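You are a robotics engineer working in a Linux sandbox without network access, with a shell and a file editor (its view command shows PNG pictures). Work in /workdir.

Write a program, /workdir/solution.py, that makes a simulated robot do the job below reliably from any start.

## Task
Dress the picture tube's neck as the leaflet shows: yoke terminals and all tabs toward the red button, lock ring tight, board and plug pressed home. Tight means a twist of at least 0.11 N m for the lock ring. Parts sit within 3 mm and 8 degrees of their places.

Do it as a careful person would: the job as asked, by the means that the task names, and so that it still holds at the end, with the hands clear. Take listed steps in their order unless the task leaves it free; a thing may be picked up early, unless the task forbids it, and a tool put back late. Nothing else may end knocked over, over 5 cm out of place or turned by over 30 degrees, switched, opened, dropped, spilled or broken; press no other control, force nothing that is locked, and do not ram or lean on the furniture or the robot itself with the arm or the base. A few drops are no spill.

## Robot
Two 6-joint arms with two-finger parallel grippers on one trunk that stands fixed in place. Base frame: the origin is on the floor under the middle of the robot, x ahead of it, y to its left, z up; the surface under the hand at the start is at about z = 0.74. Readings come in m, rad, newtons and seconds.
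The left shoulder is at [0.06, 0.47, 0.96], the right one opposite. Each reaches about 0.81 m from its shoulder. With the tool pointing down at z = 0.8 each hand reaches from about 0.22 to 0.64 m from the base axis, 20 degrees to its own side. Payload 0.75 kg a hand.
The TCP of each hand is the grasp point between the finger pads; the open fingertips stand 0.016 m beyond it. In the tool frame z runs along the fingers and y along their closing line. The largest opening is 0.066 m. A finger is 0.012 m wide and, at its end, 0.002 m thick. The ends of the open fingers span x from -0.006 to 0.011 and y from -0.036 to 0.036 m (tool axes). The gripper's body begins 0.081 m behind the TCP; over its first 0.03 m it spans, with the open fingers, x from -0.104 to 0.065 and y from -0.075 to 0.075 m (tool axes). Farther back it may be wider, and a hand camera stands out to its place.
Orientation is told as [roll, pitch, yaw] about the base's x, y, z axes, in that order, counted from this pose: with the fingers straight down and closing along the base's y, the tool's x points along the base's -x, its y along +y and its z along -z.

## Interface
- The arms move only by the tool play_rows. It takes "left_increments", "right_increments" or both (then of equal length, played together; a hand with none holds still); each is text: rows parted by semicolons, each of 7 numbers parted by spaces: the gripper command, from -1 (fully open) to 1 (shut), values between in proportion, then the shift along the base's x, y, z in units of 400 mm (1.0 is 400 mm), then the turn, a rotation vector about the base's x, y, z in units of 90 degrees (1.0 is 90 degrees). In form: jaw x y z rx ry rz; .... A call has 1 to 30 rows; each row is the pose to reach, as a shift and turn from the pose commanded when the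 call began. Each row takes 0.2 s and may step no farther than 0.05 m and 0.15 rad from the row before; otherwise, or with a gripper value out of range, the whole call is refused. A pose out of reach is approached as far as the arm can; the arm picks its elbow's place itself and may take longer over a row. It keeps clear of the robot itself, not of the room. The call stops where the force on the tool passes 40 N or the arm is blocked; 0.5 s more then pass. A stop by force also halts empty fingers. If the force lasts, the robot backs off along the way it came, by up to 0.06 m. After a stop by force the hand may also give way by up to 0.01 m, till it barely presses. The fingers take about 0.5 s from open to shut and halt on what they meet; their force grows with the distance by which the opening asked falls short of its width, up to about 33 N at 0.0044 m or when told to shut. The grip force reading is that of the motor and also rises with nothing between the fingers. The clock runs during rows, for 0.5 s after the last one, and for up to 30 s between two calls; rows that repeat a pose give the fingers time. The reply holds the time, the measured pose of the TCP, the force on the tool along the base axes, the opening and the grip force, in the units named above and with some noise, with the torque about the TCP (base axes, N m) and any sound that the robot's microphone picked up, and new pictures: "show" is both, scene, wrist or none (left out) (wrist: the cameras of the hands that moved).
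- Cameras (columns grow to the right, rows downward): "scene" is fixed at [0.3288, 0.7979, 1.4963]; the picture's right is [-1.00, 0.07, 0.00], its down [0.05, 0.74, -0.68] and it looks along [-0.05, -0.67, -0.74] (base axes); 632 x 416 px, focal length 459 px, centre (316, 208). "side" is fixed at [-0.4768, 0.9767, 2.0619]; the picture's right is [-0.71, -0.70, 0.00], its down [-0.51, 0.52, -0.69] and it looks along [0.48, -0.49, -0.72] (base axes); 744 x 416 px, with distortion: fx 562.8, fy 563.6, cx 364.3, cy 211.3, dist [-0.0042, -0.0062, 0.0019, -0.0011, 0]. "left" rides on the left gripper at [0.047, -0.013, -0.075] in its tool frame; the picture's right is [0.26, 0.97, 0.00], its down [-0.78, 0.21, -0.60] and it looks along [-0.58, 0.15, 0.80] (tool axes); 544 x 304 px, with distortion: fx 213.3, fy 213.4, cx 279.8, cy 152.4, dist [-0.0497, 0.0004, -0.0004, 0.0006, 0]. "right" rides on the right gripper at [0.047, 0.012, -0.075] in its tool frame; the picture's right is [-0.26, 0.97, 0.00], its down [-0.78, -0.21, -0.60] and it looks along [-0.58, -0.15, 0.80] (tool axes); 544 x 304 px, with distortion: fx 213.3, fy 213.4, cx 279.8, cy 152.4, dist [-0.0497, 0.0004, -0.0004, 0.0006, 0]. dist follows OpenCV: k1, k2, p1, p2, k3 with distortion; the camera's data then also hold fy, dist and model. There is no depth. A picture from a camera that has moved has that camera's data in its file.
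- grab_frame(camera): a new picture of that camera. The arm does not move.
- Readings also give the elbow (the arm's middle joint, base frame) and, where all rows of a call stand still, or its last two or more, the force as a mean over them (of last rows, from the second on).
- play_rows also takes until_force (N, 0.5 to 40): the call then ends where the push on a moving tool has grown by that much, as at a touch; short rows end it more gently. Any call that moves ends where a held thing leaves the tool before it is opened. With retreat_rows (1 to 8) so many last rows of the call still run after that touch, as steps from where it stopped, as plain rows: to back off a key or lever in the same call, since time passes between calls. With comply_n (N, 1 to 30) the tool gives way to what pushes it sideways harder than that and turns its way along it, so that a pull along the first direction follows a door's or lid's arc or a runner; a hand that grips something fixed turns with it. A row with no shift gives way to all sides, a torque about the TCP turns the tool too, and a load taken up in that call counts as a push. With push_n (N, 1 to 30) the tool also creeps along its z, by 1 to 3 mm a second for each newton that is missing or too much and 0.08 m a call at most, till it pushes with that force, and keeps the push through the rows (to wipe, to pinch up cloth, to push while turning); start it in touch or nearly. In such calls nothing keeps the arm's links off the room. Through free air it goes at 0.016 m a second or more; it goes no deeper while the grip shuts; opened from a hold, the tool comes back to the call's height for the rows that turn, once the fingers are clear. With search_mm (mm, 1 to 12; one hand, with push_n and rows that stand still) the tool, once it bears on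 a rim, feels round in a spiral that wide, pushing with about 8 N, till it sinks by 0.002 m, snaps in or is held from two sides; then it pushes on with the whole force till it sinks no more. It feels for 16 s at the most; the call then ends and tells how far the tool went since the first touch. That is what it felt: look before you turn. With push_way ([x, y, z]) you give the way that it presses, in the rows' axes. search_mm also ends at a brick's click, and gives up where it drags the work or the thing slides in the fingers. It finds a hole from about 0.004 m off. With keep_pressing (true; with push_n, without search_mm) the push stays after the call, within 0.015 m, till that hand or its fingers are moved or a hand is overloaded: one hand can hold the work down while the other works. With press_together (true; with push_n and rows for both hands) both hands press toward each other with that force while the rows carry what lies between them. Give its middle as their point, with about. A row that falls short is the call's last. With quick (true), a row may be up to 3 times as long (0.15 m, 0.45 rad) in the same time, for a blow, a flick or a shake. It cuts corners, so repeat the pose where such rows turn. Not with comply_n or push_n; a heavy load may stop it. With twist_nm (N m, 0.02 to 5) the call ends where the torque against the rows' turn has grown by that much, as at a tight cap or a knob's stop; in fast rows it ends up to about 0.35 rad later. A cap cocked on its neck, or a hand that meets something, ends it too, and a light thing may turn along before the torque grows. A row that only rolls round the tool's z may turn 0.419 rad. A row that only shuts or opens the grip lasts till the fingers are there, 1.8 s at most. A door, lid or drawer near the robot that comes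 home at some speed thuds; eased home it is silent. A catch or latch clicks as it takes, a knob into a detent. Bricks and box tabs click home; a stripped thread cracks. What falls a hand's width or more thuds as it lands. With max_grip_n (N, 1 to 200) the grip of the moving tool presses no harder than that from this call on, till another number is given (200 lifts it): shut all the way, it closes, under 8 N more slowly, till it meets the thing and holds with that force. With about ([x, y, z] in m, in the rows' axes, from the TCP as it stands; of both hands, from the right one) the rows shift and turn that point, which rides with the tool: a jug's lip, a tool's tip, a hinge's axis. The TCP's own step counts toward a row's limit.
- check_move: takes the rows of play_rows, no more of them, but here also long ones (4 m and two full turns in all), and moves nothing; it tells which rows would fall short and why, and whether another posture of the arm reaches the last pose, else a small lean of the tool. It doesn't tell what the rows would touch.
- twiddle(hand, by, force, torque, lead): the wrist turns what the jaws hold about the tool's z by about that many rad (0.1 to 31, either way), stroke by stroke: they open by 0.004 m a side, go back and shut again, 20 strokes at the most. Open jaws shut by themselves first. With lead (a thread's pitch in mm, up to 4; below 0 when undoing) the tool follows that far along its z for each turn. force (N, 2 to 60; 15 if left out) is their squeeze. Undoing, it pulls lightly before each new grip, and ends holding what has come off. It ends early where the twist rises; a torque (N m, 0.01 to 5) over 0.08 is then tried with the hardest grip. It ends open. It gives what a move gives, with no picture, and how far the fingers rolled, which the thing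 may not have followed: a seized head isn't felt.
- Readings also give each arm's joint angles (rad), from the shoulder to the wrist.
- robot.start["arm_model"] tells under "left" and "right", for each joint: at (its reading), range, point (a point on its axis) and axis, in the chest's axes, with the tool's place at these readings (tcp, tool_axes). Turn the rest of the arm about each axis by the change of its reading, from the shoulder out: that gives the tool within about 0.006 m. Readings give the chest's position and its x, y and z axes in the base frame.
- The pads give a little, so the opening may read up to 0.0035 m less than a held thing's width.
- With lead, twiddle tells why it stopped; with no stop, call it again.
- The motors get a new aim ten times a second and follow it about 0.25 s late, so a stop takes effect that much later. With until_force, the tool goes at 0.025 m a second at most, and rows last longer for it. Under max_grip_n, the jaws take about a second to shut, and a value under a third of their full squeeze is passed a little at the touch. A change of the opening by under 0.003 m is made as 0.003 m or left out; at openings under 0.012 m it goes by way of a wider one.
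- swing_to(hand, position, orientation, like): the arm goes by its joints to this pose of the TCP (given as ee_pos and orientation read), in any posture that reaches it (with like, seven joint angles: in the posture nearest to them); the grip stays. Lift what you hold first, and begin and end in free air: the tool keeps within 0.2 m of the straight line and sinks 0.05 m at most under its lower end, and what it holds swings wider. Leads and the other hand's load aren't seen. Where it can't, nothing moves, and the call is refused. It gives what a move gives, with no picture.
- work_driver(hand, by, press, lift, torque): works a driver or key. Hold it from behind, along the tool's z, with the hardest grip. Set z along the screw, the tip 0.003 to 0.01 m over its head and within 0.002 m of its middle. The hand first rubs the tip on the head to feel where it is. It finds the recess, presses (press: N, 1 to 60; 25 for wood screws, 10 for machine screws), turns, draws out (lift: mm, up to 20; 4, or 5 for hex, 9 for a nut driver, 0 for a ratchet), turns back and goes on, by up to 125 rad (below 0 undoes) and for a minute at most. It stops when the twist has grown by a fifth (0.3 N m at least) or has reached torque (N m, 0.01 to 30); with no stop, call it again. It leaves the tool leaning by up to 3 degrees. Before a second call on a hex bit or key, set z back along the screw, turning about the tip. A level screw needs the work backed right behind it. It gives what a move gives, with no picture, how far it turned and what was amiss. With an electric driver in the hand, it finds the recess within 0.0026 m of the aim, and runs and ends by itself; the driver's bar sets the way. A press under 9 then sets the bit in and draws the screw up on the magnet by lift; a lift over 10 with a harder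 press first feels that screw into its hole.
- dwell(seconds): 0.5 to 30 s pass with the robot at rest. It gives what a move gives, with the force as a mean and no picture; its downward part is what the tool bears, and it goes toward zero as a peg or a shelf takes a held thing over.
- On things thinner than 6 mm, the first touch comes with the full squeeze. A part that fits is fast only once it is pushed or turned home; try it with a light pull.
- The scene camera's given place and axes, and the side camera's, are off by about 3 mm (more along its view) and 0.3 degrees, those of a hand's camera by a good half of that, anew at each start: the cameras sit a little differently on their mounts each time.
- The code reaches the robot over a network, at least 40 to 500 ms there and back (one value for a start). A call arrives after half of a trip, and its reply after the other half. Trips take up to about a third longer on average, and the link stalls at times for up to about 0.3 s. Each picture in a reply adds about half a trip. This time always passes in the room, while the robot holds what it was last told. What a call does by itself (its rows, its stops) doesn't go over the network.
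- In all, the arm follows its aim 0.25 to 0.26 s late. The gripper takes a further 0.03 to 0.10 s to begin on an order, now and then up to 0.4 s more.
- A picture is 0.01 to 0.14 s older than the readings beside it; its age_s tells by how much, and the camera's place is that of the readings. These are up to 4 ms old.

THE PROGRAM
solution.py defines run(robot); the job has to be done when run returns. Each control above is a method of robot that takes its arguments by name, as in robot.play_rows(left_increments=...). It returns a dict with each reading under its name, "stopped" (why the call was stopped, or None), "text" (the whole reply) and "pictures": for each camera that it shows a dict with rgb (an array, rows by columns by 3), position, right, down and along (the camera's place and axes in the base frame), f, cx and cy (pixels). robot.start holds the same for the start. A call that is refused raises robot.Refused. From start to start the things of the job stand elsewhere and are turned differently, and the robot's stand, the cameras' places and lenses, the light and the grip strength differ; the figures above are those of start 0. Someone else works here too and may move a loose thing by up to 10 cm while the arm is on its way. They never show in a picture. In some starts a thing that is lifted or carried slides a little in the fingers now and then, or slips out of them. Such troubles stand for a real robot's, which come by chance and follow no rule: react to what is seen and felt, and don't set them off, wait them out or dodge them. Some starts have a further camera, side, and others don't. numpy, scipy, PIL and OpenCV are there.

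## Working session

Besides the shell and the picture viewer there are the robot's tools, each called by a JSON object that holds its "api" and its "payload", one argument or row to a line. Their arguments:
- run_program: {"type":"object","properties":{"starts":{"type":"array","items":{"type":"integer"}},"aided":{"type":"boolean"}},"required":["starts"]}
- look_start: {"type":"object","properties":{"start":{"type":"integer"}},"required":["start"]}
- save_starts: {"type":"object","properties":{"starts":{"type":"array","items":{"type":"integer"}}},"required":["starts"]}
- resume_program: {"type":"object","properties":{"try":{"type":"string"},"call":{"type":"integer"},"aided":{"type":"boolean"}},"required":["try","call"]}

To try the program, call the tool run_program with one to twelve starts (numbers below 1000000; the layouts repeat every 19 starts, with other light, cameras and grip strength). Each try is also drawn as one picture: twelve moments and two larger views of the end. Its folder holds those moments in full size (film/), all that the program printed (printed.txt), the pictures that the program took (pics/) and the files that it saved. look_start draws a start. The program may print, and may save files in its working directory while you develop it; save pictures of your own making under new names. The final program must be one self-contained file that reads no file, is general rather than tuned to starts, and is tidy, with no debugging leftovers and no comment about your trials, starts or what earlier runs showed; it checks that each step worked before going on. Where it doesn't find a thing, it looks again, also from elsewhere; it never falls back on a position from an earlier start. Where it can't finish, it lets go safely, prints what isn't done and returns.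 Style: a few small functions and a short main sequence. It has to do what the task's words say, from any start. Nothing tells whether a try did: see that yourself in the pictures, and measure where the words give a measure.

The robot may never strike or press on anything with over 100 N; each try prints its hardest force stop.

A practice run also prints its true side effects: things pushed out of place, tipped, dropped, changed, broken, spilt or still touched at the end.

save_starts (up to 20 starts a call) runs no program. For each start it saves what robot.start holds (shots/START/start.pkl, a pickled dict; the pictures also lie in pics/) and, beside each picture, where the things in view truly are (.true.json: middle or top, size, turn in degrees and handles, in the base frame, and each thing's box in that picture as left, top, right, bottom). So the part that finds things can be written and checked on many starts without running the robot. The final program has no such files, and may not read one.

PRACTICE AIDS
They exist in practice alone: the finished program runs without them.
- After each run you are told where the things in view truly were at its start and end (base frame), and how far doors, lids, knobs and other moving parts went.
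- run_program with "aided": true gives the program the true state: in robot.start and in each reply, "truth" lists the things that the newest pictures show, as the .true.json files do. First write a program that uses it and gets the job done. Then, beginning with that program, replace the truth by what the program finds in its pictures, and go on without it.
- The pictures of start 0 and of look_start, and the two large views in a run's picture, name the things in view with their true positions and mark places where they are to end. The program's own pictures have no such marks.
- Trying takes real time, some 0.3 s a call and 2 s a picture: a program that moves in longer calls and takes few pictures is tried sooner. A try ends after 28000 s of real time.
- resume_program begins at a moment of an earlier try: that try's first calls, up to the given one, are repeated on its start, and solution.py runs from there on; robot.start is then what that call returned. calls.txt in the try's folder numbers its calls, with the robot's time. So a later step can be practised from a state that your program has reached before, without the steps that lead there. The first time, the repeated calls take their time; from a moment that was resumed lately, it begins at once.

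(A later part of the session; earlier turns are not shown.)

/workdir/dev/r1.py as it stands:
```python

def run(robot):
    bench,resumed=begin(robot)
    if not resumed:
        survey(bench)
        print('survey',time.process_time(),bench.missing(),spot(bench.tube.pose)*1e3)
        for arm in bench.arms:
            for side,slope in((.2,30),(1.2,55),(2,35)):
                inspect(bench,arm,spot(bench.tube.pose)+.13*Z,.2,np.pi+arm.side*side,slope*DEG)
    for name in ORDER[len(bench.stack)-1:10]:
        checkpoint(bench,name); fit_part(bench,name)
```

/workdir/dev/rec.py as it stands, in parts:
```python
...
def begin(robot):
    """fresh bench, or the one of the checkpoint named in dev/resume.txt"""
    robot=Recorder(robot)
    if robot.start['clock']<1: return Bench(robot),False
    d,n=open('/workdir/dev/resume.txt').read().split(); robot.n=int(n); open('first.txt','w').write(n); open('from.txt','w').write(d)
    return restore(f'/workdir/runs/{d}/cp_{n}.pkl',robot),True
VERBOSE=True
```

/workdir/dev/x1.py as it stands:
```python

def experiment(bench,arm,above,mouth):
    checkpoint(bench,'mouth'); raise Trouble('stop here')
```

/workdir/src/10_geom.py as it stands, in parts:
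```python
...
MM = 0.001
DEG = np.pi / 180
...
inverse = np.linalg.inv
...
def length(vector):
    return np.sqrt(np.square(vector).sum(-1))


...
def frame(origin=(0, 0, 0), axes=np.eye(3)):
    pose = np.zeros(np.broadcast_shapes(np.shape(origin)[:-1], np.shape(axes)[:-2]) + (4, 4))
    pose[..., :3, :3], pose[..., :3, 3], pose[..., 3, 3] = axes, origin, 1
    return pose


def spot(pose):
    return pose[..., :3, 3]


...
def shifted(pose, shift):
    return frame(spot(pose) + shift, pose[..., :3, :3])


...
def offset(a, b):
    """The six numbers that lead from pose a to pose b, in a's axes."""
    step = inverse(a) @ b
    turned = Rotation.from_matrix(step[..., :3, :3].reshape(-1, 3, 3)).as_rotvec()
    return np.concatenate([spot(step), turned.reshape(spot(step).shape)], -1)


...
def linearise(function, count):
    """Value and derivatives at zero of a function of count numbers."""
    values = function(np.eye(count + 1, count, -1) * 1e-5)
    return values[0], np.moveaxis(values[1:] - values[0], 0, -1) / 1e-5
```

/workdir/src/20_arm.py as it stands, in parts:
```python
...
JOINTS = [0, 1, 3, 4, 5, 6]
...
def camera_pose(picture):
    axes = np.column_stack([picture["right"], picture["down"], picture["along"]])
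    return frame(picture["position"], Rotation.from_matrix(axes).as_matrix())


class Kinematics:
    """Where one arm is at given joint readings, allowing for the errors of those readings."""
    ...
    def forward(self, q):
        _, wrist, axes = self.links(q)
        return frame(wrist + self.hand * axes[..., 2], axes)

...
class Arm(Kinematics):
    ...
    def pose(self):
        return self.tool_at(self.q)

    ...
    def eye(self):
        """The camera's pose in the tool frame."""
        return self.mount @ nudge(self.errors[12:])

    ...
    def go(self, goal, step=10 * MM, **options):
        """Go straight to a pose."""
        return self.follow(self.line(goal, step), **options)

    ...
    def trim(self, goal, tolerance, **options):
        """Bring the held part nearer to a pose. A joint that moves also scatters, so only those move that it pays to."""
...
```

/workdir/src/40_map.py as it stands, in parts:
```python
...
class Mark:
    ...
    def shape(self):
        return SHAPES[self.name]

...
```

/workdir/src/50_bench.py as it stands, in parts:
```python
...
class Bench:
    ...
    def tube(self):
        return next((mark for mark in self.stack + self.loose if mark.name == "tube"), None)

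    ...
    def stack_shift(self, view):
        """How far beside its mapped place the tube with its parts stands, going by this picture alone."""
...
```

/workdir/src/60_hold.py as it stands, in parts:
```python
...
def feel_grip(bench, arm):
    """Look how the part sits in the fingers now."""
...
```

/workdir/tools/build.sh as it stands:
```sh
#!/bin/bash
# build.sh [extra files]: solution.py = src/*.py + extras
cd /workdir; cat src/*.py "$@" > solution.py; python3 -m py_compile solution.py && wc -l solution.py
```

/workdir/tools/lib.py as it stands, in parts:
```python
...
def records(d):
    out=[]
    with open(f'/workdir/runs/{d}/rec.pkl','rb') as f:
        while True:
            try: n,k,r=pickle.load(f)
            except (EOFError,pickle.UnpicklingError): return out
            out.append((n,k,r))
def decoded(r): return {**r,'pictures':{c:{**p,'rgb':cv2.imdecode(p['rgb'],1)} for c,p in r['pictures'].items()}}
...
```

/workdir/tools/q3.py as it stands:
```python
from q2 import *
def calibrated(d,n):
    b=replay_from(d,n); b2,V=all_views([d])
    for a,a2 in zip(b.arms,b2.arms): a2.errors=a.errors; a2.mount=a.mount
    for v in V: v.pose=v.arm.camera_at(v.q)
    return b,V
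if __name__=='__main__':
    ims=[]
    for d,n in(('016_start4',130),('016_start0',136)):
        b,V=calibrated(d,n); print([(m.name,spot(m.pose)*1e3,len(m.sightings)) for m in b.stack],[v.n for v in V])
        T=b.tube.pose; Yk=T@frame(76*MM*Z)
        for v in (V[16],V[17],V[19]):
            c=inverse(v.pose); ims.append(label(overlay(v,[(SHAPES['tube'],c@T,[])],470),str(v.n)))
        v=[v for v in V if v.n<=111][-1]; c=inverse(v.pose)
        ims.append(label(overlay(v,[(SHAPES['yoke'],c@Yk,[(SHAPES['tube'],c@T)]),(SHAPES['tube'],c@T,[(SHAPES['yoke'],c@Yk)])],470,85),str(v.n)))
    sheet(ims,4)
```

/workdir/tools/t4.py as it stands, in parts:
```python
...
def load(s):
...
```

```bash
cd /workdir; cat runs/021_start0/printed.txt
```

```text
trial 0 aim-q [  2.25 -22.58  -3.78   2.35  -5.48   0.89] d [ 0.   0.   3.   2.  -2.5 -5. ]
    t 0.0 [ 0.17 -0.18 -0.52 -0.05 -1.92  0.24]
    t 2.1 [ 0.47 -0.45  0.15 -0.29 -2.44  0.4 ]
    t 4.3 [ 0.53 -0.94  0.77 -0.3  -2.67  0.27]
    t 6.4 [ 0.77 -1.13  1.3  -0.45 -3.13  0.35]
    t 8.5 [ 1.   -1.36  1.57 -0.66 -3.26  0.54]
    t 10.7 [ 1.19 -1.61  1.93 -0.79 -3.51  0.69]
trial 1 aim-q [  5.25 -16.56  -9.78  -0.65  -0.49   5.89] d [ 3.   6.  -3.  -1.   2.5  0. ]
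    t 0.0 [ 0.27  0.14 -0.81  0.11  1.32  0.35]
    t 2.2 [ 0.6   0.09 -0.99 -0.02  1.55  0.58]
    t 4.3 [ 0.92  0.13 -0.98 -0.17  1.56  0.88]
    t 6.5 [ 1.05  0.37 -1.2  -0.22  1.56  0.94]
    t 8.7 [ 1.29  0.1  -1.12 -0.29  1.76  1.04]
    t 10.8 [ 1.67  0.1  -1.05 -0.42  1.66  1.34]
trial 2 aim-q [  0.75 -16.56  -9.78   0.35  -1.74   5.89] d [-1.5   6.   -3.    0.    1.25  0.  ]
    t 0.0 [-0.   -0.07 -0.18  0.04  0.22 -0.07]
    t 2.2 [-0.21  0.   -0.55  0.26  0.34 -0.32]
    t 4.3 [-0.48  0.41 -1.03  0.23  0.38 -0.77]
    t 6.5 [-0.49  0.35 -0.91  0.34  0.24 -0.78]
    t 8.7 [-0.68  0.47 -1.36  0.55  0.57 -1.03]
    t 10.9 [-0.47  0.65 -1.53  0.4   0.54 -0.7 ]
trial 3 aim-q [ -0.75 -28.58  -0.79   1.35  -0.49   5.89] d [-3.  -6.   6.   1.   2.5  0. ]
    t 0.0 [ 0.47 -0.12  1.12 -0.22  4.17  1.01]
    t 2.3 [ 0.48 -0.65  1.43 -0.26  4.43  1.07]
    t 4.4 [ 0.44 -1.17  1.75 -0.15  4.67  1.05]
    t 6.6 [ 0.63 -1.41  2.06 -0.29  4.55  1.28]
    t 8.8 [ 0.42 -1.72  2.13 -0.11  4.74  1.02]
    t 10.9 [ 0.42 -2.25  2.48 -0.1   4.84  1.01]
trial 4 aim-q [  5.25 -25.52  -6.78   1.35  -5.48   3.39] d [ 3.  -3.   0.   1.  -2.5 -2.5]
    t 0.0 [ 0.14 -1.25  1.24 -0.28 -0.76 -0.47]
    t 2.3 [ 0.48 -1.96  1.81 -0.29 -1.17 -0.3 ]
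    t 4.4 [ 0.8  -2.3   1.61 -0.31 -1.2  -0.07]
    t 6.7 [ 0.95 -2.8   1.91 -0.29 -1.52 -0.01]
    t 8.8 [ 1.05 -3.43  1.7  -0.16 -1.17  0.13]
    t 11.0 [ 1.21 -3.89  1.97 -0.14 -1.44  0.25]
trial 5 aim-q [ -0.75 -22.46  -0.79  -1.65  -4.24   5.89] d [-3.    0.    6.   -2.   -1.25  0.  ]
    t 0.0 [ 0.32  0.69 -1.32  3.22  3.02 -0.83]
    t 2.1 [-0.08  0.31 -0.9   3.42  3.21 -1.11]
    t 4.3 [-0.47 -0.07 -0.48  3.54  3.37 -1.34]
    t 6.4 [-1.07 -0.65 -0.1   3.83  4.01 -1.73]
    t 8.6 [-1.24 -0.84  0.15  3.81  4.02 -1.82]
    t 10.8 [-1.43 -1.14  0.18  3.88  4.3  -1.9 ]
trial 6 aim-q [  5.25 -25.43  -6.79  -0.65  -5.48   8.39] d [ 3.  -3.   0.  -1.  -2.5  2.5]
    t 0.0 [ 0.17 -0.48  0.72  0.01 -2.03  0.21]
    t 2.3 [ 0.31 -0.93  0.68  0.16 -1.79  0.24]
    t 4.4 [ 1.25 -0.88  0.63 -0.3  -2.22  1.17]
    t 6.7 [ 1.57 -1.66  0.97 -0.34 -2.24  1.46]
    t 8.9 [ 1.68 -2.18  1.   -0.15 -2.15  1.45]
    t 11.0 [ 1.82 -2.66  1.26 -0.15 -2.34  1.59]
trial 7 aim-q [ -0.75 -25.37  -6.8    0.35  -5.49  10.89] d [-3.  -3.   0.   0.  -2.5  5. ]
    t 0.0 [-0.05 -1.86  0.43 -1.06 -0.2   4.48]
    t 2.2 [-0.04 -2.53  0.93 -1.26 -0.41  4.8 ]
    t 4.4 [-0.23 -3.02  0.88 -1.28 -0.22  4.84]
    t 6.5 [-0.25 -3.68  1.41 -1.34 -0.43  5.02]
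    t 8.7 [-0.57 -4.05  1.23 -0.8   0.1   4.7 ]
    t 10.8 [-0.75 -4.5   1.47 -0.81 -0.04  4.66]
trial 8 aim-q [  3.75 -16.29 -12.81   1.35  -4.25   5.89] d [ 1.5   6.   -6.    1.   -1.25  0.  ]
    t 0.0 [ 0.17  0.63 -1.1  -3.56 -0.21  6.28]
    t 2.2 [ 0.55  0.56 -1.96 -3.66 -0.04  6.51]
    t 4.4 [ 0.77  0.39 -2.37 -3.81 -0.11  6.69]
    t 6.6 [ 0.88 -1.14 -1.08 -3.59 -0.58  6.74]
    t 8.7 [ 1.07 -1.6  -0.8  -3.67 -0.88  6.83]
    t 10.9 [ 1.25 -1.63 -1.09 -3.73 -1.04  6.97]
trial 9 aim-q [  5.25 -25.27  -3.83  -1.65  -4.25  10.89] d [ 3.   -3.    3.   -2.   -1.25  5.  ]
    t 0.0 [ 0.5  -0.11 -1.62 -0.99  2.34  1.25]
    t 2.1 [ 0.68 -0.64 -0.98 -1.08  2.67  1.32]
    t 4.3 [ 1.05 -1.44 -0.   -1.18  2.78  1.55]
    t 6.5 [ 1.24 -2.97  2.6  -1.32  1.49  1.88]
    t 8.8 [ 1.41 -3.59  3.36 -1.29  1.47  1.9 ]
    t 11.1 [ 1.79 -4.09  3.62 -1.48  1.73  2.24]
trial 10 aim-q [  2.25 -22.18  -9.83  -1.65  -3.     8.39] d [ 0.   0.  -3.  -2.   0.   2.5]
    t 0.0 [ 0.17 -0.23  0.25 -0.06 -0.06  0.12]
    t 2.1 [ 0.34 -0.55  0.31 -0.1   0.13  0.25]
    t 4.3 [ 0.53 -0.89  0.39 -0.23  0.27  0.48]
    t 6.4 [ 0.72 -1.66  1.04 -0.27  0.28  0.59]
    t 8.6 [ 0.73 -1.07 -0.72 -0.22  1.19  0.44]
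    t 10.8 [ 0.93 -1.43 -0.61 -0.29  1.27  0.58]
trial 11 aim-q [  2.25 -19.16  -9.83   1.35  -1.75  10.89] d [ 0.    3.   -3.    1.    1.25  5.  ]
    t 0.0 [ 0.14 -1.42  1.56 -0.38 -0.31  7.2 ]
    t 2.2 [ 0.27 -1.77  1.67 -0.25 -0.26  7.36]
    t 4.4 [ 0.42 -2.12  1.79 -0.16 -0.23  7.51]
    t 6.6 [ 0.37 -2.24  1.59 -0.02 -0.08  7.51]
    t 8.7 [ 0.5  -2.6   1.69  0.11 -0.02  7.65]
    t 10.8 [ 0.64 -2.9   2.05  0.17 -0.31  7.83]
trial 12 aim-q [  2.25 -28.11  -3.84   0.35  -0.5    5.89] d [ 0.  -6.   3.   0.   2.5  0. ]
    t 0.0 [ 0.53 -3.36 -0.44 -0.23  7.11  0.71]
    t 2.2 [ 0.86 -4.   -0.32 -0.36  7.54  1.22]
    t 4.3 [ 1.03 -4.82  0.38 -0.34  7.49  1.41]
    t 6.5 [ 1.04 -5.48  0.51 -0.35  7.86  1.47]
    t 8.6 [ 0.95 -6.6   1.58  0.24  7.51  0.88]
    t 10.7 [ 0.93 -7.18  1.98  0.34  7.51  0.87]
trial 13 aim-q [  0.75 -27.97  -6.85   1.35  -1.75  10.89] d [-1.5  -6.    0.    1.    1.25  5.  ]
    t 0.0 [-0.45 -4.67 -0.73 -5.86  1.74 11.79]
    t 2.2 [-0.04 -5.35 -0.53 -6.02  1.97 12.08]
    t 4.4 [ 0.35 -5.99 -0.04 -6.11  1.81 12.3 ]
    t 6.6 [ 0.58 -6.47 -0.09 -6.22  2.02 12.39]
    t 8.8 [ 1.54 -6.24 -0.01 -6.78  1.56 13.49]
    t 10.9 [ 1.71 -6.68  0.21 -6.8   1.42 13.56]
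```

```bash
cd /workdir; python3 - <<'E'
import sys; sys.path.insert(0,'tools')
from lib import *
R=records('021_start0'); P0=None; prev=None
for i,(n,k,r) in enumerate(R):
    if n=='play_rows' and i>20: print(i,'PLAY',k['left_increments'],np.array(r['left_joint angles'])[JOINTS]*1e3, r['left_ee_pos'])
    if n=='dwell' and 85<i<130: print(i,'      dwell',np.array(r['left_joint angles'])[JOINTS]*1e3,np.array(r['left_ee_pos'])*1e3,np.array(r['left_orientation'])*1e3)
    if n=='grab_frame' and 85<i<130:
        p=decoded(r)['pictures']['left']; P=camera_pose(p); g=cv2.cvtColor(p['rgb'],cv2.COLOR_RGB2GRAY).astype(np.float32)[20:150,150:400]
        if P0 is None: P0=P; g0=g
        o=offset(P0,P)*1e3
        W=np.eye(2,3,dtype=np.float32); _,W=cv2.findTransformECC(g0,g,W,cv2.MOTION_EUCLIDEAN,(3,100,1e-6),None,3)
        print(i,'cam',o,'img px',(W@[130,65,1]-[130,65]),'rot %.1f'%(W[1,0]*1e3))
E
```

```text
31 PLAY -1.000000 -0.000783 -0.004273 -0.001557 0.001136 0.000422 -0.000117 [ 782.   66. 1724.   14.  827.  -28.] [0.3934, 0.1358, 1.0174]
45 PLAY -1.000000 0.002262 0.001622 0.000762 -0.000772 0.000358 0.002502 [ 784.   66. 1724.   14.  827.  -28.] [0.3929, 0.1354, 1.0176]
59 PLAY -1.000000 -0.003682 0.006192 0.005776 -0.001449 -0.000519 0.001032 [ 784.   66. 1721.   14.  834.  -28.] [0.3924, 0.1356, 1.0176]
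73 PLAY -1.000000 -0.003808 -0.006835 0.002914 -0.000967 -0.001705 -0.004882 [ 784.   63. 1723.   14.  834.  -28.] [0.3922, 0.1362, 1.0182]
86 cam [ 0.  0.  0. -0.  0. -0.] img px [-0. -0.] rot 0.0
87 PLAY -1.000000 0.001391 0.007952 -0.006620 0.003655 0.002209 0.004115 [ 785.   59. 1724.   17.  836.  -28.] [0.3906, 0.1357, 1.0193]
88 cam [-0.48 -0.04 -0.17  2.97 -0.93 -1.99] img px [0.36 0.8 ] rot 1.5
89       dwell [ 785.   59. 1724.   17.  836.  -28.] [ 390.5  135.9 1019.2] [  -6. -522. -803.]
90 cam [-0.31 -0.06 -0.28  3.21 -0.73 -2.1 ] img px [0.26 0.9 ] rot 1.3
91       dwell [ 784.   59. 1724.   17.  836.  -28.] [ 390.5  136.1 1019.2] [  -5. -522. -801.]
92 cam [-0.15 -0.09 -0.39  3.41 -0.51 -2.17] img px [0.15 0.98] rot 1.1
93       dwell [ 784.   59. 1726.   17.  836.  -28.] [ 390.7  136.2 1019.2] [  -5. -522. -801.]
94 cam [ 0.09 -0.03 -0.59  3.83 -0.19 -2.32] img px [0.05 1.02] rot 0.9
95       dwell [ 784.   59. 1726.   17.  836.  -28.] [ 390.7  136.3 1019.2] [  -5. -522. -801.]
96 cam [ 0.17 -0.05 -0.65  3.88 -0.09 -2.3 ] img px [-0.03  1.06] rot 0.7
97       dwell [ 784.   58. 1726.   17.  836.  -28.] [ 390.7  136.5 1019.3] [  -5. -522. -801.]
98 cam [ 0.24  0.03 -0.74  3.9   0.03 -2.4 ] img px [-0.11  1.07] rot 0.6
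99       dwell [ 784.   58. 1726.   19.  838.  -28.] [ 390.7  136.6 1019.3] [  -5. -522. -801.]
100 cam [ 0.41  0.01 -0.85  3.97  0.14 -2.43] img px [-0.17  1.07] rot 0.4
101 PLAY -1.000000 -0.004234 -0.005418 0.009845 -0.005361 -0.000724 -0.001959 [ 784.   58. 1726.   19.  834.  -28.] [0.3908, 0.1365, 1.0195]
102 cam [ 0.33  0.02 -0.8   2.28 -0.21 -2.76] img px [-0.06  0.66] rot 1.2
103       dwell [ 784.   58. 1728.   19.  834.  -28.] [ 390.7  136.5 1019.6] [  -5. -524. -801.]
104 cam [ 0.25  0.16 -0.95  2.07 -0.41 -2.87] img px [0.03 0.61] rot 1.5
105       dwell [ 784.   56. 1728.   19.  834.  -28.] [ 390.3  136.7 1019.9] [  -5. -524. -801.]
106 cam [-0.11  0.12 -0.93  1.72 -0.7  -2.83] img px [0.11 0.51] rot 1.7
107       dwell [ 784.   56. 1728.   19.  834.  -28.] [ 390.2  136.7 1020.1] [  -5. -524. -801.]
108 cam [-0.25  0.21 -1.16  1.31 -0.91 -2.93] img px [0.2  0.42] rot 2.0
109       dwell [ 784.   56. 1728.   19.  834.  -28.] [ 390.1  136.7 1020.3] [  -5. -526. -801.]
110 cam [-0.33  0.35 -1.32  0.97 -1.14 -3.09] img px [0.28 0.32] rot 2.3
111       dwell [ 784.   54. 1728.   19.  834.  -28.] [ 390.1  136.5 1020.4] [  -5. -526. -801.]
112 cam [-0.39  0.4  -1.43  0.63 -1.27 -3.18] img px [0.35 0.22] rot 2.6
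113       dwell [ 784.   54. 1728.   19.  834.  -28.] [ 390.   136.5 1020.6] [  -5. -526. -801.]
114 cam [-0.22  0.51 -1.75  0.26 -1.29 -3.47] img px [0.42 0.12] rot 2.8
115 PLAY -1.000000 0.002941 0.004116 0.003012 -0.003272 -0.000393 0.005091 [ 784.   52. 1728.   17.  834.  -24.] [0.3898, 0.1369, 1.0212]
116 cam [-0.33  0.95 -2.2  -1.48  1.28 -6.29] img px [ 0.21 -0.32] rot 5.1
117       dwell [ 784.   52. 1728.   17.  834.  -23.] [ 389.7  137.  1021.3] [  -7. -527. -797.]
118 cam [-0.31  0.99 -2.36 -1.85  1.42 -6.4 ] img px [ 0.18 -0.4 ] rot 5.1
119       dwell [ 784.   52. 1728.   17.  834.  -23.] [ 389.7  137.1 1021.5] [  -7. -527. -795.]
120 cam [-0.25  1.16 -2.5  -2.19  1.54 -6.53] img px [ 0.16 -0.48] rot 5.2
121       dwell [ 784.   51. 1730.   17.  834.  -23.] [ 389.6  137.2 1021.7] [  -7. -527. -795.]
122 cam [-0.24  1.2  -2.67 -2.54  1.59 -6.66] img px [ 0.14 -0.6 ] rot 5.3
123       dwell [ 784.   51. 1730.   17.  834.  -23.] [ 389.8  137.3 1021.9] [  -7. -529. -796.]
124 cam [-0.18  1.36 -2.81 -2.52  1.57 -7.08] img px [ 0.13 -0.69] rot 5.5
125       dwell [ 784.   49. 1730.   17.  834.  -23.] [ 389.7  137.3 1022.1] [  -7. -529. -796.]
126 cam [-0.11  1.44 -2.9  -2.87  1.64 -7.16] img px [ 0.11 -0.8 ] rot 5.7
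127       dwell [ 784.   49. 1730.   17.  834.  -23.] [ 389.7  137.4 1022.3] [  -7. -529. -796.]
128 cam [-0.11  1.57 -3.11 -3.35  1.71 -7.3 ] img px [ 0.1  -0.94] rot 5.8
129 PLAY -1.000000 -0.001349 -0.004940 -0.000538 0.000329 0.000338 -0.002444 [ 784.   49. 1730.   14.  834.  -16.] [0.3901, 0.1377, 1.0224]
143 PLAY -1.000000 -0.004720 0.003448 0.005136 -0.001748 -0.001901 0.003928 [ 785.   47. 1728.   12.  836.  -14.] [0.3899, 0.1371, 1.0239]
157 PLAY -1.000000 0.000824 0.001750 0.002990 0.000560 -0.000884 0.000559 [ 787.   42. 1731.   12.  836.  -14.] [0.3883, 0.1376, 1.0241]
171 PLAY -1.000000 -0.001790 -0.001200 -0.001606 -0.000458 0.003460 0.001347 [ 789.   40. 1733.   12.  836.   -5.] [0.3877, 0.1377, 1.025]
185 PLAY -1.000000 -0.005594 0.004792 0.005724 -0.001700 -0.000963 0.001071 [ 789.   35. 1735.   12.  845.   -3.] [0.3861, 0.1386, 1.0266]
199 PLAY -1.000000 -0.002888 0.002582 0.008083 -0.002988 0.001200 0.003616 [ 791.   26. 1737.    7.  846.    9.] [0.3853, 0.1401, 1.0298]
```

```bash
cd /workdir; cat > tools/ik1.py <<'E'
from lib import *
R=records('021_start0'); log=pickle.load(open('/workdir/runs/021_start0/log.pkl','rb'))
K=Kinematics(decoded(R[0][2]),'left')
def jac(q):
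    P=K.forward(q); _,S=linearise(lambda d: offset(P,K.forward(q+d)),6); A=P[:3,:3]
    return np.vstack([A@S[:3],A@S[3:]])
D=[r for n,k,r in R if n=='dwell']
prev=None
for t in range(14):
    T=[];E=[]
    for k in range(6):
        r=D[6*t+k]; _,_,aim,q=log[6*t+min(k+1,5)]
        T.append(jac(q).T@np.r_[r['left_force'],r['left_ft_torque']]); E.append(aim-q)
    T=np.array(T); E=np.array(E)
    print(t,'daim',((aim-prev)*1e3).round(1) if t else '','aim-q',(E.mean(0)*1e3).round(1),'tau',T.mean(0).round(3).tolist(),'sd',T.std(0))
    prev=aim
print(D[3]['text'])
E
cd tools; python3 ik1.py
```

```text
0 daim  aim-q [  1.4 -21.4  -5.    2.9  -2.4   0.4] tau [-0.244, -0.008, -0.811, -0.104, -0.454, -0.044] sd [0.29 0.08 0.27 0.08 0.17 0.01]
1 daim [ 4.2  4.4 -4.  -3.8  1.3  5.6] aim-q [  4.1 -16.7  -8.7  -0.4  -2.1   4.9] tau [-0.194, 0.15, 0.121, -0.109, -0.022, -0.071] sd [0.41 0.18 0.21 0.11 0.08 0.05]
2 daim [-2.4  0.1 -1.   0.4  0.4  1.7] aim-q [  1.2 -17.   -8.6  -0.   -2.2   6.6] tau [0.141, 0.109, 0.458, 0.002, 0.206, -0.028] sd [0.28 0.29 0.37 0.07 0.14 0.02]
3 daim [ -2.  -11.5   7.2   1.4   2.1  -0.7] aim-q [ -1.2 -27.   -2.8   1.5  -5.2   4.8] tau [0.191, 0.331, -0.755, 0.042, -0.651, -0.01] sd [0.23 0.18 0.23 0.08 0.15 0.02]
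4 daim [ 6.4  0.7 -3.7 -0.   0.1 -1.5] aim-q [  4.3 -22.5  -8.6   1.6  -4.2   3.4] tau [-0.448, 0.416, -0.732, -0.203, -0.547, -0.078] sd [0.12 0.12 0.15 0.05 0.11 0.03]
5 daim [-4.6 -1.3  8.2 -3.2 -0.5  2.9] aim-q [  0.2 -21.9  -0.6  -5.4  -8.1   7.5] tau [0.35, 0.415, -0.781, 0.132, -0.693, 0.049] sd [0.16 0.33 0.4  0.04 0.17 0.02]
6 daim [ 4.2 -4.5 -5.3  5.1  3.1  0.3] aim-q [  3.8 -23.6  -7.8  -0.5  -3.3   7.1] tau [-0.08, 0.466, -0.882, -0.101, -0.738, -0.066] sd [0.25 0.15 0.13 0.09 0.09 0.02]
7 daim [-4.6 -3.8  2.1  1.3 -2.4  3.6] aim-q [ -0.3 -21.7  -8.    1.4  -5.3   6.1] tau [-0.181, 0.655, -0.956, -0.097, -0.818, -0.07] sd [0.24 0.13 0.3  0.07 0.2  0.01]
8 daim [ 3.8  3.8 -4.2  0.   1.2 -0.1] aim-q [  2.8 -15.4 -11.4   5.   -3.6  -0.9] tau [-0.308, 0.436, 0.184, -0.14, 0.004, -0.056] sd [0.22 0.21 0.29 0.07 0.11 0.04]
9 daim [  2.9 -10.6   7.6  -6.8  -1.1  12.1] aim-q [  3.9 -22.5  -5.9  -0.4  -6.2   9. ] tau [-0.365, 0.349, -1.481, -0.151, -1.137, -0.067] sd [0.17 0.44 0.47 0.04 0.18 0.01]
10 daim [-1.  -1.7 -1.8 -1.8  3.2  0.3] aim-q [  1.6 -21.   -9.8  -1.4  -3.7   7.9] tau [-0.253, 0.366, -0.619, -0.119, -0.557, -0.053] sd [0.18 0.19 0.19 0.04 0.18 0.02]
11 daim [ 0.9  1.4 -0.8  2.8  2.6  3.1] aim-q [  1.8 -16.7 -11.6   1.3  -1.5   3.3] tau [-0.035, 0.126, -0.56, -0.137, -0.416, -0.109] sd [0.32 0.15 0.09 0.09 0.05 0.01]
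12 daim [  0.8 -12.2   8.2  -0.9   1.    3.1] aim-q [  1.3 -22.2  -4.9   0.4  -8.1   4.8] tau [-0.061, 0.451, -1.148, -0.112, -0.951, -0.098] sd [0.16 0.19 0.29 0.06 0.14 0.  ]
13 daim [-0.2 -7.7 -0.8  1.2  6.5  6.3] aim-q [ -0.2 -21.7  -6.8   7.8  -3.5  -2. ] tau [-0.309, 0.73, -0.777, -0.129, -0.784, -0.054] sd [0.2  0.25 0.31 0.07 0.18 0.03]
clock: 29.0
left_ee_pos: [0.3936, 0.1357, 1.0175]
left_orientation: [0.0, -0.528, -0.803]
left_force: [2.2, -1.6, 0.6]
left_mean force: [2.22, -1.66, 0.69]
left_ft_torque: [0.05, 0.04, -0.05]
left_gripper_width: 0.066
left_gripper_force: 0.1
left_joint angles: [0.782, 0.066, 0.0, 1.723, 0.014, 0.827, -0.03]
left_elbow: [0.116, 0.414, 1.2549]
right_ee_pos: [0.2956, -0.4941, 1.1078]
right_orientation: [0.002, -0.004, -0.1]
right_force: [1.9, 0.0, -0.1]
right_mean force: [2.28, 0.38, 0.66]
right_ft_torque: [-0.01, 0.03, -0.04]
right_gripper_width: 0.066
right_gripper_force: 0.0
right_joint angles: [-0.103, -0.393, 0.0, 1.805, 0.002, 1.728, -0.003]
right_elbow: [-0.0, -0.4639, 1.2601]
chest position: [0.0001, -0.0001, 0.9599]
chest axes: [[1.0, 0.0, 0.0], [0.0, 1.0, 0.0], [0.0, 0.0, 1.0]]
```

```bash
cd /workdir
tools/build.sh dev/rec.py dev/r1.py dev/x1.py; head -c 600 shots/0/pics/000_scene.true.json
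```

```text
1365 solution.py
{"time_s": 0.0, "things": [{"name": "rubber cushion", "centre": [0.335, 0.31, 0.759], "size": [0.054, 0.054, 0.006], "yaw": -90.0, "tilt": 0, "foot_top_z": [0.756, 0.762], "box": [278, 267, 308, 294]}, {"name": "deflection yoke", "centre": [0.467, 0.372, 0.791], "size": [0.056, 0.061, 0.086], "yaw": -158.0, "tilt": 0, "foot_top_z": [0.748, 0.834], "box": [203, 283, 237, 331]}, {"name": "magnet ring", "centre": [0.415, -0.16, 0.758], "size": [0.044, 0.055, 0.004], "yaw": -90.0, "tilt": 0, "foot_top_z": [0.756, 0.76], "box": [244, 122, 266, 134]}, {"name": "magnet ring", "centre": [0.34, 0.39, 0
```

{"api": "run_program", "payload": {
  "starts": [0,4]
}}

```text
start 0: the program crashed; ended at 129 s after 78 calls; force stops 0; side effects: pt cushion is still touched; picture: runs/022_start0/film.png
truly, at the start (base frame, m): rubber cushion middle [0.335, 0.31, 0.759], turned -90.0 degrees; deflection yoke middle [0.467, 0.372, 0.791], turned -158.0 degrees; magnet ring middle [0.415, -0.16, 0.758], turned -90.0 degrees; magnet ring middle [0.34, 0.39, 0.758], turned 90.0 degrees; spacer ring middle [0.42, 0.465, 0.757], turned -90.0 degrees; magnet ring middle [0.33, -0.085, 0.758], turned -90.0 degrees; magnet ring middle [0.33, 0.465, 0.758], turned -90.0 degrees; spacer ring middle [0.335, -0.01, 0.757], turned -90.0 degrees; magnet ring middle [0.34, -0.16, 0.758], turned 90.0 degrees; magnet ring middle [0.415, -0.085, 0.758], turned -90.0 degrees; lock ring middle [0.436, 0.011, 0.754], turned -136.0 degrees; neck board middle [0.505, -0.03, 0.76], turned -90.0 degrees; spark gap plug middle [0.378, -0.146, 0.754], turned 138.0 degrees; picture tube middle [0.425, 0.15, 0.841], turned -90.0 degrees; tube job board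 middle [0.49, 0.15, 0.752], turned -90.0 degrees; tube leaflet middle [0.651, 0.15, 0.881], turned -90.0 degrees
truly, at the end (base frame, m): rubber cushion middle [0.419, 0.308, 0.882], turned -90.0 degrees; deflection yoke middle [0.467, 0.372, 0.791], turned -158.0 degrees; magnet ring middle [0.415, -0.16, 0.758], turned -90.0 degrees; magnet ring middle [0.34, 0.39, 0.758], turned 90.0 degrees; spacer ring middle [0.42, 0.465, 0.757], turned -90.0 degrees; magnet ring middle [0.33, -0.085, 0.758], turned -90.0 degrees; magnet ring middle [0.33, 0.465, 0.758], turned -90.0 degrees; spacer ring middle [0.335, -0.01, 0.757], turned -90.0 degrees; magnet ring middle [0.34, -0.16, 0.758], turned 90.0 degrees; magnet ring middle [0.415, -0.085, 0.758], turned -90.0 degrees; lock ring middle [0.436, 0.011, 0.754], turned -136.0 degrees; neck board middle [0.505, -0.03, 0.76], turned -90.0 degrees; spark gap plug middle [0.378, -0.146, 0.754], turned 138.0 degrees; picture tube middle [0.425, 0.15, 0.841], turned -90.0 degrees; tube job board middle [0.49, 0.15, 0.752], turned -90.0 degrees; tube leaflet middle [0.651, 0.15, 0.881], turned -90.0 degrees
survey 12.329030825 [] [430.07 147.63 748.06]
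   lost plug 0.52 (np.float64(0.01373338002657312), np.float64(2.4434609527908937))
   found plug 0.57 [ 382.65 -152.56  754.  ] 79.99568807132339
== checkpoint 55 cushion cpu 16
cushion left cost 0.6109592950308576 lean 40.00000000007162 True [ 0.23  0.36  2.61 -1.   -0.59  0.19] 17.418597034 69.8
   mark [ 0.02  0.17 -0.71  0.64 -0.12 -0.85] True 0.6974358974358974
   mark [-0.07  0.23 -0.14  0.09  0.01  2.28] True 0.6977777777777778
   width 0.0482 0.056 0.8
   grip (np.float64(0.41), array([ 0.1 ,  2.26,  2.08, -0.88,  5.06,  3.84])) 0.0482
REFUSED swing_to it found no way there; nothing moved
Traceback (most recent call last):
  File "solution.py", line 1362, in run
    checkpoint(bench,name); fit_part(bench,name)
                            ~~~~~~~~^^^^^^^^^^^^
  File "solution.py", line 1311, in fit_part
    thread_on(bench, arm)
    ~~~~~~~~~^^^^^^^^^^^^
  File "solution.py", line 1276, in thread_on
    travel(bench, arm, q[best][0])
    ~~~~~~^^^^^^^^^^^^^^^^^^^^^^^^
  File "solution.py", line 1032, in travel
    swing_along(arm, stop)
    ~~~~~~~~~~~^^^^^^^^^^^
  File "solution.py", line 1017, in swing_along
    swing_along(arm, (arm.q + goal) / 2)
    ~~~~~~~~~~~^^^^^^^^^^^^^^^^^^^^^^^^^
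  File "solution.py", line 1019, in swing_along
    elif not arm.swing(goal):
             ~~~~~~~~~^^^^^^
  File "solution.py", line 420, in swing
    return self.read(self.robot.swing_to(hand=self.name, position=spot(pose).tolist(), orientation=angles.tolist(),
                     ~~~~~~~~~~~~~~~~~~~^^^^^^^^^^^^^^^^^^^^^^^^^^^^^^^^^^^^^^^^^^^^^^^^^^^^^^^^^^^^^^^^^^^^^^^^^^^
  File "solution.py", line 1325, in call
    try: r=getattr(s.robot,name)(**k)
           ~~~~~~~~~~~~~~~~~~~~~^^^^^
Refused: it found no way there; nothing moved

start 4: the program crashed; ended at 216 s after 134 calls; force stops 0; side effects: pt ring1 is still touched; picture: runs/022_start4/film.png
truly, at the start (base frame, m): rubber cushion middle [0.285, 0.36, 0.759], turned -90.0 degrees; deflection yoke middle [0.426, 0.416, 0.791], turned 31.0 degrees; magnet ring middle [0.365, -0.11, 0.758], turned -90.0 degrees; magnet ring middle [0.29, 0.44, 0.758], turned 90.0 degrees; spacer ring middle [0.37, 0.515, 0.757], turned -90.0 degrees; magnet ring middle [0.28, -0.035, 0.758], turned -90.0 degrees; magnet ring middle [0.28, 0.515, 0.758], turned -90.0 degrees; spacer ring middle [0.285, 0.04, 0.757], turned -90.0 degrees; magnet ring middle [0.29, -0.11, 0.758], turned 90.0 degrees; magnet ring middle [0.365, -0.035, 0.758], turned -90.0 degrees; lock ring middle [0.37, 0.04, 0.754], turned -90.0 degrees; neck board middle [0.437, 0.005, 0.76], turned 132.0 degrees; spark gap plug middle [0.38, -0.143, 0.754], turned -82.0 degrees; picture tube middle [0.375, 0.2, 0.841], turned -90.0 degrees; tube job board middle [0.44, 0.2, 0.752], turned -90.0 degrees; tube leaflet middle [0.601, 0.2, 0.881], turned -90.0 degrees
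truly, at the end (base frame, m): rubber cushion middle [0.374, 0.2, 0.821], turned -121.0 degrees; deflection yoke middle [0.372, 0.2, 0.867], turned -91.0 degrees; magnet ring middle [0.365, -0.11, 0.758], turned -90.0 degrees; magnet ring middle [0.371, 0.201, 0.94], turned -89.0 degrees; spacer ring middle [0.37, 0.515, 0.757], turned -90.0 degrees; magnet ring middle [0.28, -0.035, 0.758], turned -90.0 degrees; magnet ring middle [0.28, 0.515, 0.758], turned -90.0 degrees; spacer ring middle [0.285, 0.04, 0.757], turned -90.0 degrees; magnet ring middle [0.29, -0.11, 0.758], turned 90.0 degrees; magnet ring middle [0.365, -0.035, 0.758], turned -90.0 degrees; lock ring middle [0.37, 0.04, 0.754], turned -90.0 degrees; neck board middle [0.437, 0.005, 0.76], turned 132.0 degrees; spark gap plug middle [0.38, -0.143, 0.754], turned -82.0 degrees; picture tube middle [0.375, 0.2, 0.841], turned -90.0 degrees; tube job board middle [0.44, 0.2, 0.752], turned -90.0 degrees; tube leaflet middle [0.601, 0.2, 0.881], turned -90.0 degrees
]
   down [ 0.14  0.73 -0.28 -0.03 -0.01  0.05] -0.005054389749812847 [-0.8, 0.6, -1.0]
   seated [ 0.  0.  0. -0.  0.  0.] []
== checkpoint 84 yoke cpu 21
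yoke left cost 0.0004938271604938274 lean 8.00000000048857 True [ 0.1   0.25  2.08  0.13  0.72 -1.06] 23.027326594 126.4
   mark [ 0.01 -0.23  1.31 -0.35  0.03  0.  ] True 0.9915966386554622
   mark [ 0.03  0.1   0.05  0.03  0.04 -0.04] True 0.9855072463768116
   width 0.0288 0.03 28.8
   grip (np.float64(0.84), array([ 0.86, -0.1 , -0.51, -0.17,  0.68,  0.07])) 0.0288
   grip (np.float64(0.99), array([ 0.15, -0.2 , -0.44, -0.34, -0.52,  0.14])) 0.0288
   grip (np.float64(0.99), array([-0.04,  0.01, -0.07, -0.02,  0.04,  0.01])) 0.0288
       tube 0.75 9.904523867732847
   miss [ 1.11  1.    1.36  0.18  0.09 -0.1 ] shift [ 0.37  1.02 -0.19]
   down [-1.09 -0.08  0.2   0.17  0.11 -0.12] 0.06391411850340757 [0.1, 0.7, -3.6]
   seated [-0.02 -0.15  1.05  0.75  3.29 -0.53] [np.float64(0.6375838926174496)]
== checkpoint 113 red ring cpu 27
red ring left cost 0.0004938271604938274 lean 8.00000000048857 True [ 0.19  0.22  2.49 -0.12  0.55  2.84] 30.778845907 179.5
   mark [ 0.08 -0.05  0.    0.1   0.24  0.19] True 0.9166666666666666
   mark [ 0.1   0.04 -0.01 -0.02 -0.    0.15] True 0.9298245614035088
   width 0.0434 0.046 28.8
   grip (np.float64(0.93), array([-0.24,  0.24, -0.49,  1.55,  0.33, -0.12])) 0.0434
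   grip (np.float64(0.88), array([ 0.51, -0.16, -0.44,  0.19,  0.53,  0.32])) 0.0434
   grip (np.float64(0.89), array([-0.05, -0.03,  0.06,  0.06, -0.01, -0.01])) 0.0434
       yoke 0.85 4.133471003377339
   miss [ 0.29 -1.03 -0.73 -0.23 -0.2   0.3 ] shift [0.08 0.13 0.49]
== checkpoint 134 mouth cpu 36
Traceback (most recent call last):
  File "solution.py", line 1362, in run
    checkpoint(bench,name); fit_part(bench,name)
                            ~~~~~~~~^^^^^^^^^^^^
  File "solution.py", line 1311, in fit_part
    thread_on(bench, arm)
    ~~~~~~~~~^^^^^^^^^^^^
  File "solution.py", line 1285, in thread_on
    experiment(bench, arm, above, mouth)  # dev
    ~~~~~~~~~~^^^^^^^^^^^^^^^^^^^^^^^^^^
  File "solution.py", line 1365, in experiment
    checkpoint(bench,'mouth'); raise Trouble('stop here')
                               ^^^^^^^^^^^^^^^^^^^^^^^^^^
<run_path>.Trouble: stop here
```

```bash
cd /workdir; cat > dev/x2.py <<'E'

def experiment(*a): pass
TOL=np.array([.3*MM,.3*MM,.7*MM,1*DEG,1*DEG,1.5*DEG])
U=np.array([1e3,1e3,1e3,57.3,57.3,57.3])
def run(robot):
    global VERBOSE; VERBOSE=False
    bench,_=begin(robot); arm=bench.arms[0]; name=arm.held
    def sleeve(h,d):
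        y=bench.stack[2]; return frame(spot(y.pose@frame(y.shape.height*Z))+np.r_[d,h]*MM,bench.tube.pose[:3,:3])
    def see(d):
        shift=bench.stack_shift(feel_grip(bench,arm)); return shift,offset(shifted(sleeve(0,d),shift),arm.pose@arm.grip)
    print('pinch axis',arm.pose[:3,1])
    for d in ((0,0),(0,0),(.7,0),(0,.7),(-.7,0),(0,-.7),(1.4,0),(0,1.4),(-1.4,0),(0,-1.4)):
        arm.go(sleeve(2,d)@inverse(arm.grip),3*MM)
        for i in range(9):
            shift,miss=see(d)
            if length(miss[:2])<.45*MM and abs(miss[2]-.7*MM)<.9*MM: break
            arm.trim(shifted(sleeve(.7,d),shift),TOL)
        print('---- offset',d,'tries',i,'miss',miss*U,'shift',shift*1e3); g=arm.grip; q0=arm.q
        for h in(-4,-7):
            arm.trim(shifted(sleeve(h,d),shift),TOL); dq=(arm.wanted-q0)*1e3,(arm.q-arm.wanted)*1e3; q0=arm.q
            shift,miss=see(d); piv=offset(inverse(g),inverse(arm.grip))[4]*57
            print(f'  [{bench.robot.n}] h {h} miss',miss*U,'piv %.1f'%piv,arm.reply['left_force'],*dq)
            if abs(piv)>7: break
        arm.go(shifted(arm.pose,12*MM*Z),3*MM); see(d); print('    up piv %.1f'%(offset(inverse(g),inverse(arm.grip))[4]*57))
E
tools/build.sh dev/rec.py dev/r1.py dev/x2.py; echo "022_start4 134" > dev/resume.txt
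```

```text
1387 solution.py
```

{"api": "resume_program", "payload": {
  "try": "022_start4",
  "call": 134
}}

```text
start 4: the program ran to its end; ended at 371 s after 141 calls; force stops 0; side effects: pt ring1 is still touched; picture: runs/023_start4/film.png
truly, at the start (base frame, m): rubber cushion middle [0.285, 0.36, 0.759], turned -90.0 degrees; deflection yoke middle [0.426, 0.416, 0.791], turned 31.0 degrees; magnet ring middle [0.365, -0.11, 0.758], turned -90.0 degrees; magnet ring middle [0.29, 0.44, 0.758], turned 90.0 degrees; spacer ring middle [0.37, 0.515, 0.757], turned -90.0 degrees; magnet ring middle [0.28, -0.035, 0.758], turned -90.0 degrees; magnet ring middle [0.28, 0.515, 0.758], turned -90.0 degrees; spacer ring middle [0.285, 0.04, 0.757], turned -90.0 degrees; magnet ring middle [0.29, -0.11, 0.758], turned 90.0 degrees; magnet ring middle [0.365, -0.035, 0.758], turned -90.0 degrees; lock ring middle [0.37, 0.04, 0.754], turned -90.0 degrees; neck board middle [0.437, 0.005, 0.76], turned 132.0 degrees; spark gap plug middle [0.38, -0.143, 0.754], turned -82.0 degrees; picture tube middle [0.375, 0.2, 0.841], turned -90.0 degrees; tube job board middle [0.44, 0.2, 0.752], turned -90.0 degrees; tube leaflet middle [0.601, 0.2, 0.881], turned -90.0 degrees
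truly, at the end (base frame, m): rubber cushion middle [0.375, 0.2, 0.821], turned -120.0 degrees; deflection yoke middle [0.373, 0.2, 0.867], turned -90.0 degrees; magnet ring middle [0.365, -0.11, 0.758], turned -90.0 degrees; magnet ring middle [0.371, 0.198, 0.92], turned -89.0 degrees; spacer ring middle [0.37, 0.515, 0.757], turned -90.0 degrees; magnet ring middle [0.28, -0.035, 0.758], turned -90.0 degrees; magnet ring middle [0.28, 0.515, 0.758], turned -90.0 degrees; spacer ring middle [0.285, 0.04, 0.757], turned -90.0 degrees; magnet ring middle [0.29, -0.11, 0.758], turned 90.0 degrees; magnet ring middle [0.365, -0.035, 0.758], turned -90.0 degrees; lock ring middle [0.37, 0.04, 0.754], turned -90.0 degrees; neck board middle [0.437, 0.005, 0.76], turned 132.0 degrees; spark gap plug middle [0.38, -0.143, 0.754], turned -82.0 degrees; picture tube middle [0.375, 0.2, 0.841], turned -90.0 degrees; tube job board middle [0.44, 0.2, 0.752], turned -90.0 degrees; tube leaflet middle [0.601, 0.2, 0.881], turned -90.0 degrees
 [208] h -4 miss [-1.13 -0.04 -3.45  0.32 -0.33  0.37] piv 0.7 [-2.8, 3.5, -1.9] [ 0.    9.72  0.    1.73 -3.3   0.  ] [ 0.27 -0.5  -3.11 -1.89  5.06 -0.03]
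  [210] h -7 miss [-0.13 -0.07 -6.87  0.07  1.36  0.25] piv 2.6 [-3.4, 2.3, -1.0] [-0.46  8.88 -0.49  5.32  1.9  -9.66] [ 0.46  0.12 -1.51 -2.32  2.1   2.66]
    up piv 0.2
---- offset (0, -0.7) tries 1 miss [-0.32  0.25  1.39 -0.09 -0.42  0.61] shift [-0.    0.01  0.22]
  [218] h -4 miss [ 1.81 -0.7  -3.15 -0.47 -1.01 -0.09] piv 0.3 [-2.6, 2.2, -1.8] [ 0.   12.69  0.    0.    0.   -6.11] [-0.6  -2.6   0.95  3.5   6.6  -8.92]
  [220] h -7 miss [ 0.31 -0.93 -7.89 -0.96  1.2   0.55] piv 2.1 [3.0, -1.4, -0.1] [  0.86   9.75  -0.14  -5.23 -11.15   5.07] [-0.86  0.25  0.14 -1.77  4.15  3.93]
    up piv 0.5
---- offset (1.4, 0) tries 1 miss [ 0.33  0.11 -0.06 -0.41 -1.38 -0.16] shift [0.66 0.16 0.32]
  [228] h -4 miss [ 0.72  0.56 -3.57  0.2  -2.1  -0.14] piv -0.0 [-0.1, -2.3, 3.3] [ 0.    9.55  0.   -1.96 -2.96  4.62] [ 0.12 -2.13 -0.59  5.69  0.72 -5.02]
  [230] h -7 miss [  1.01   0.45 -10.35   1.77  -1.7   -0.14] piv 1.8 [-0.1, -1.1, -0.5] [ 0.33  8.6   0.08 -4.64 -3.01  0.75] [ 0.67  5.4   1.92  0.64  0.01 -0.75]
    up piv 0.8
---- offset (0, 1.4) tries 8 miss [-0.74  0.04  0.67  0.01  0.09  0.15] shift [ 0.7  -0.33  0.1 ]
  [253] h -4 miss [-1.06  1.4  -5.1   1.3   2.81  0.48] piv 3.4 [3.0, -2.6, 0.5] [ 0.    9.88  0.   -5.29 -5.38  0.  ] [ 2.   -0.88  0.   -1.71 -1.62 -4.  ]
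  [255] h -7 miss [ 0.13  0.23 -6.75 -1.54  0.8  -0.41] piv 2.8 [0.7, -0.7, -0.3] [ -0.12  24.86 -34.27   3.09  55.55  -8.28] [ 0.12  1.14 -0.73 -1.09 -1.55 -8.72]
    up piv 0.8
---- offset (-1.4, 0) tries 0 miss [ 0.39 -0.07  1.13  0.03 -0.6   0.07] shift [ 0.77 -0.13  0.19]
  [261] h -4 miss [ 0.86 -0.56 -2.94 -0.43 -0.9   0.19] piv 0.2 [-2.0, 0.9, -1.7] [ 0.   12.68  0.   -1.51 -4.34  0.  ] [ 0.84 -3.33  2.06  1.07  4.79 -0.2 ]
  [263] h -7 miss [ 0.36 -0.09 -8.42 -0.02 -3.11 -0.46] piv -1.1 [-0.9, 1.6, -0.4] [-1.01  9.95 -1.17  1.16 -6.49 -6.24] [ 1.01  2.05 -0.83 -1.16  3.49  3.24]
    up piv 0.5
---- offset (0, -1.4) tries 1 miss [-0.13  0.26  1.44 -0.47 -0.42 -0.34] shift [ 0.57 -0.16  0.3 ]
  [271] h -4 miss [-0.58  0.1  -2.04 -0.48 -1.12 -0.33] piv -0.1 [0.8, 0.0, -0.3] [ 0.   13.06  0.    0.   -1.48  5.22] [ 0.09 -2.12  0.19 -0.05 -0.41  0.19]
  [273] h -7 miss [-0.52 -0.22 -6.92  1.27  2.09  0.91] piv 3.0 [1.4, -0.1, 1.6] [ -0.44  -1.16  18.44  -0.49 -26.59   6.65] [ 0.44 -0.84 -4.44 -1.51  5.59  4.35]
    up piv 0.5
```

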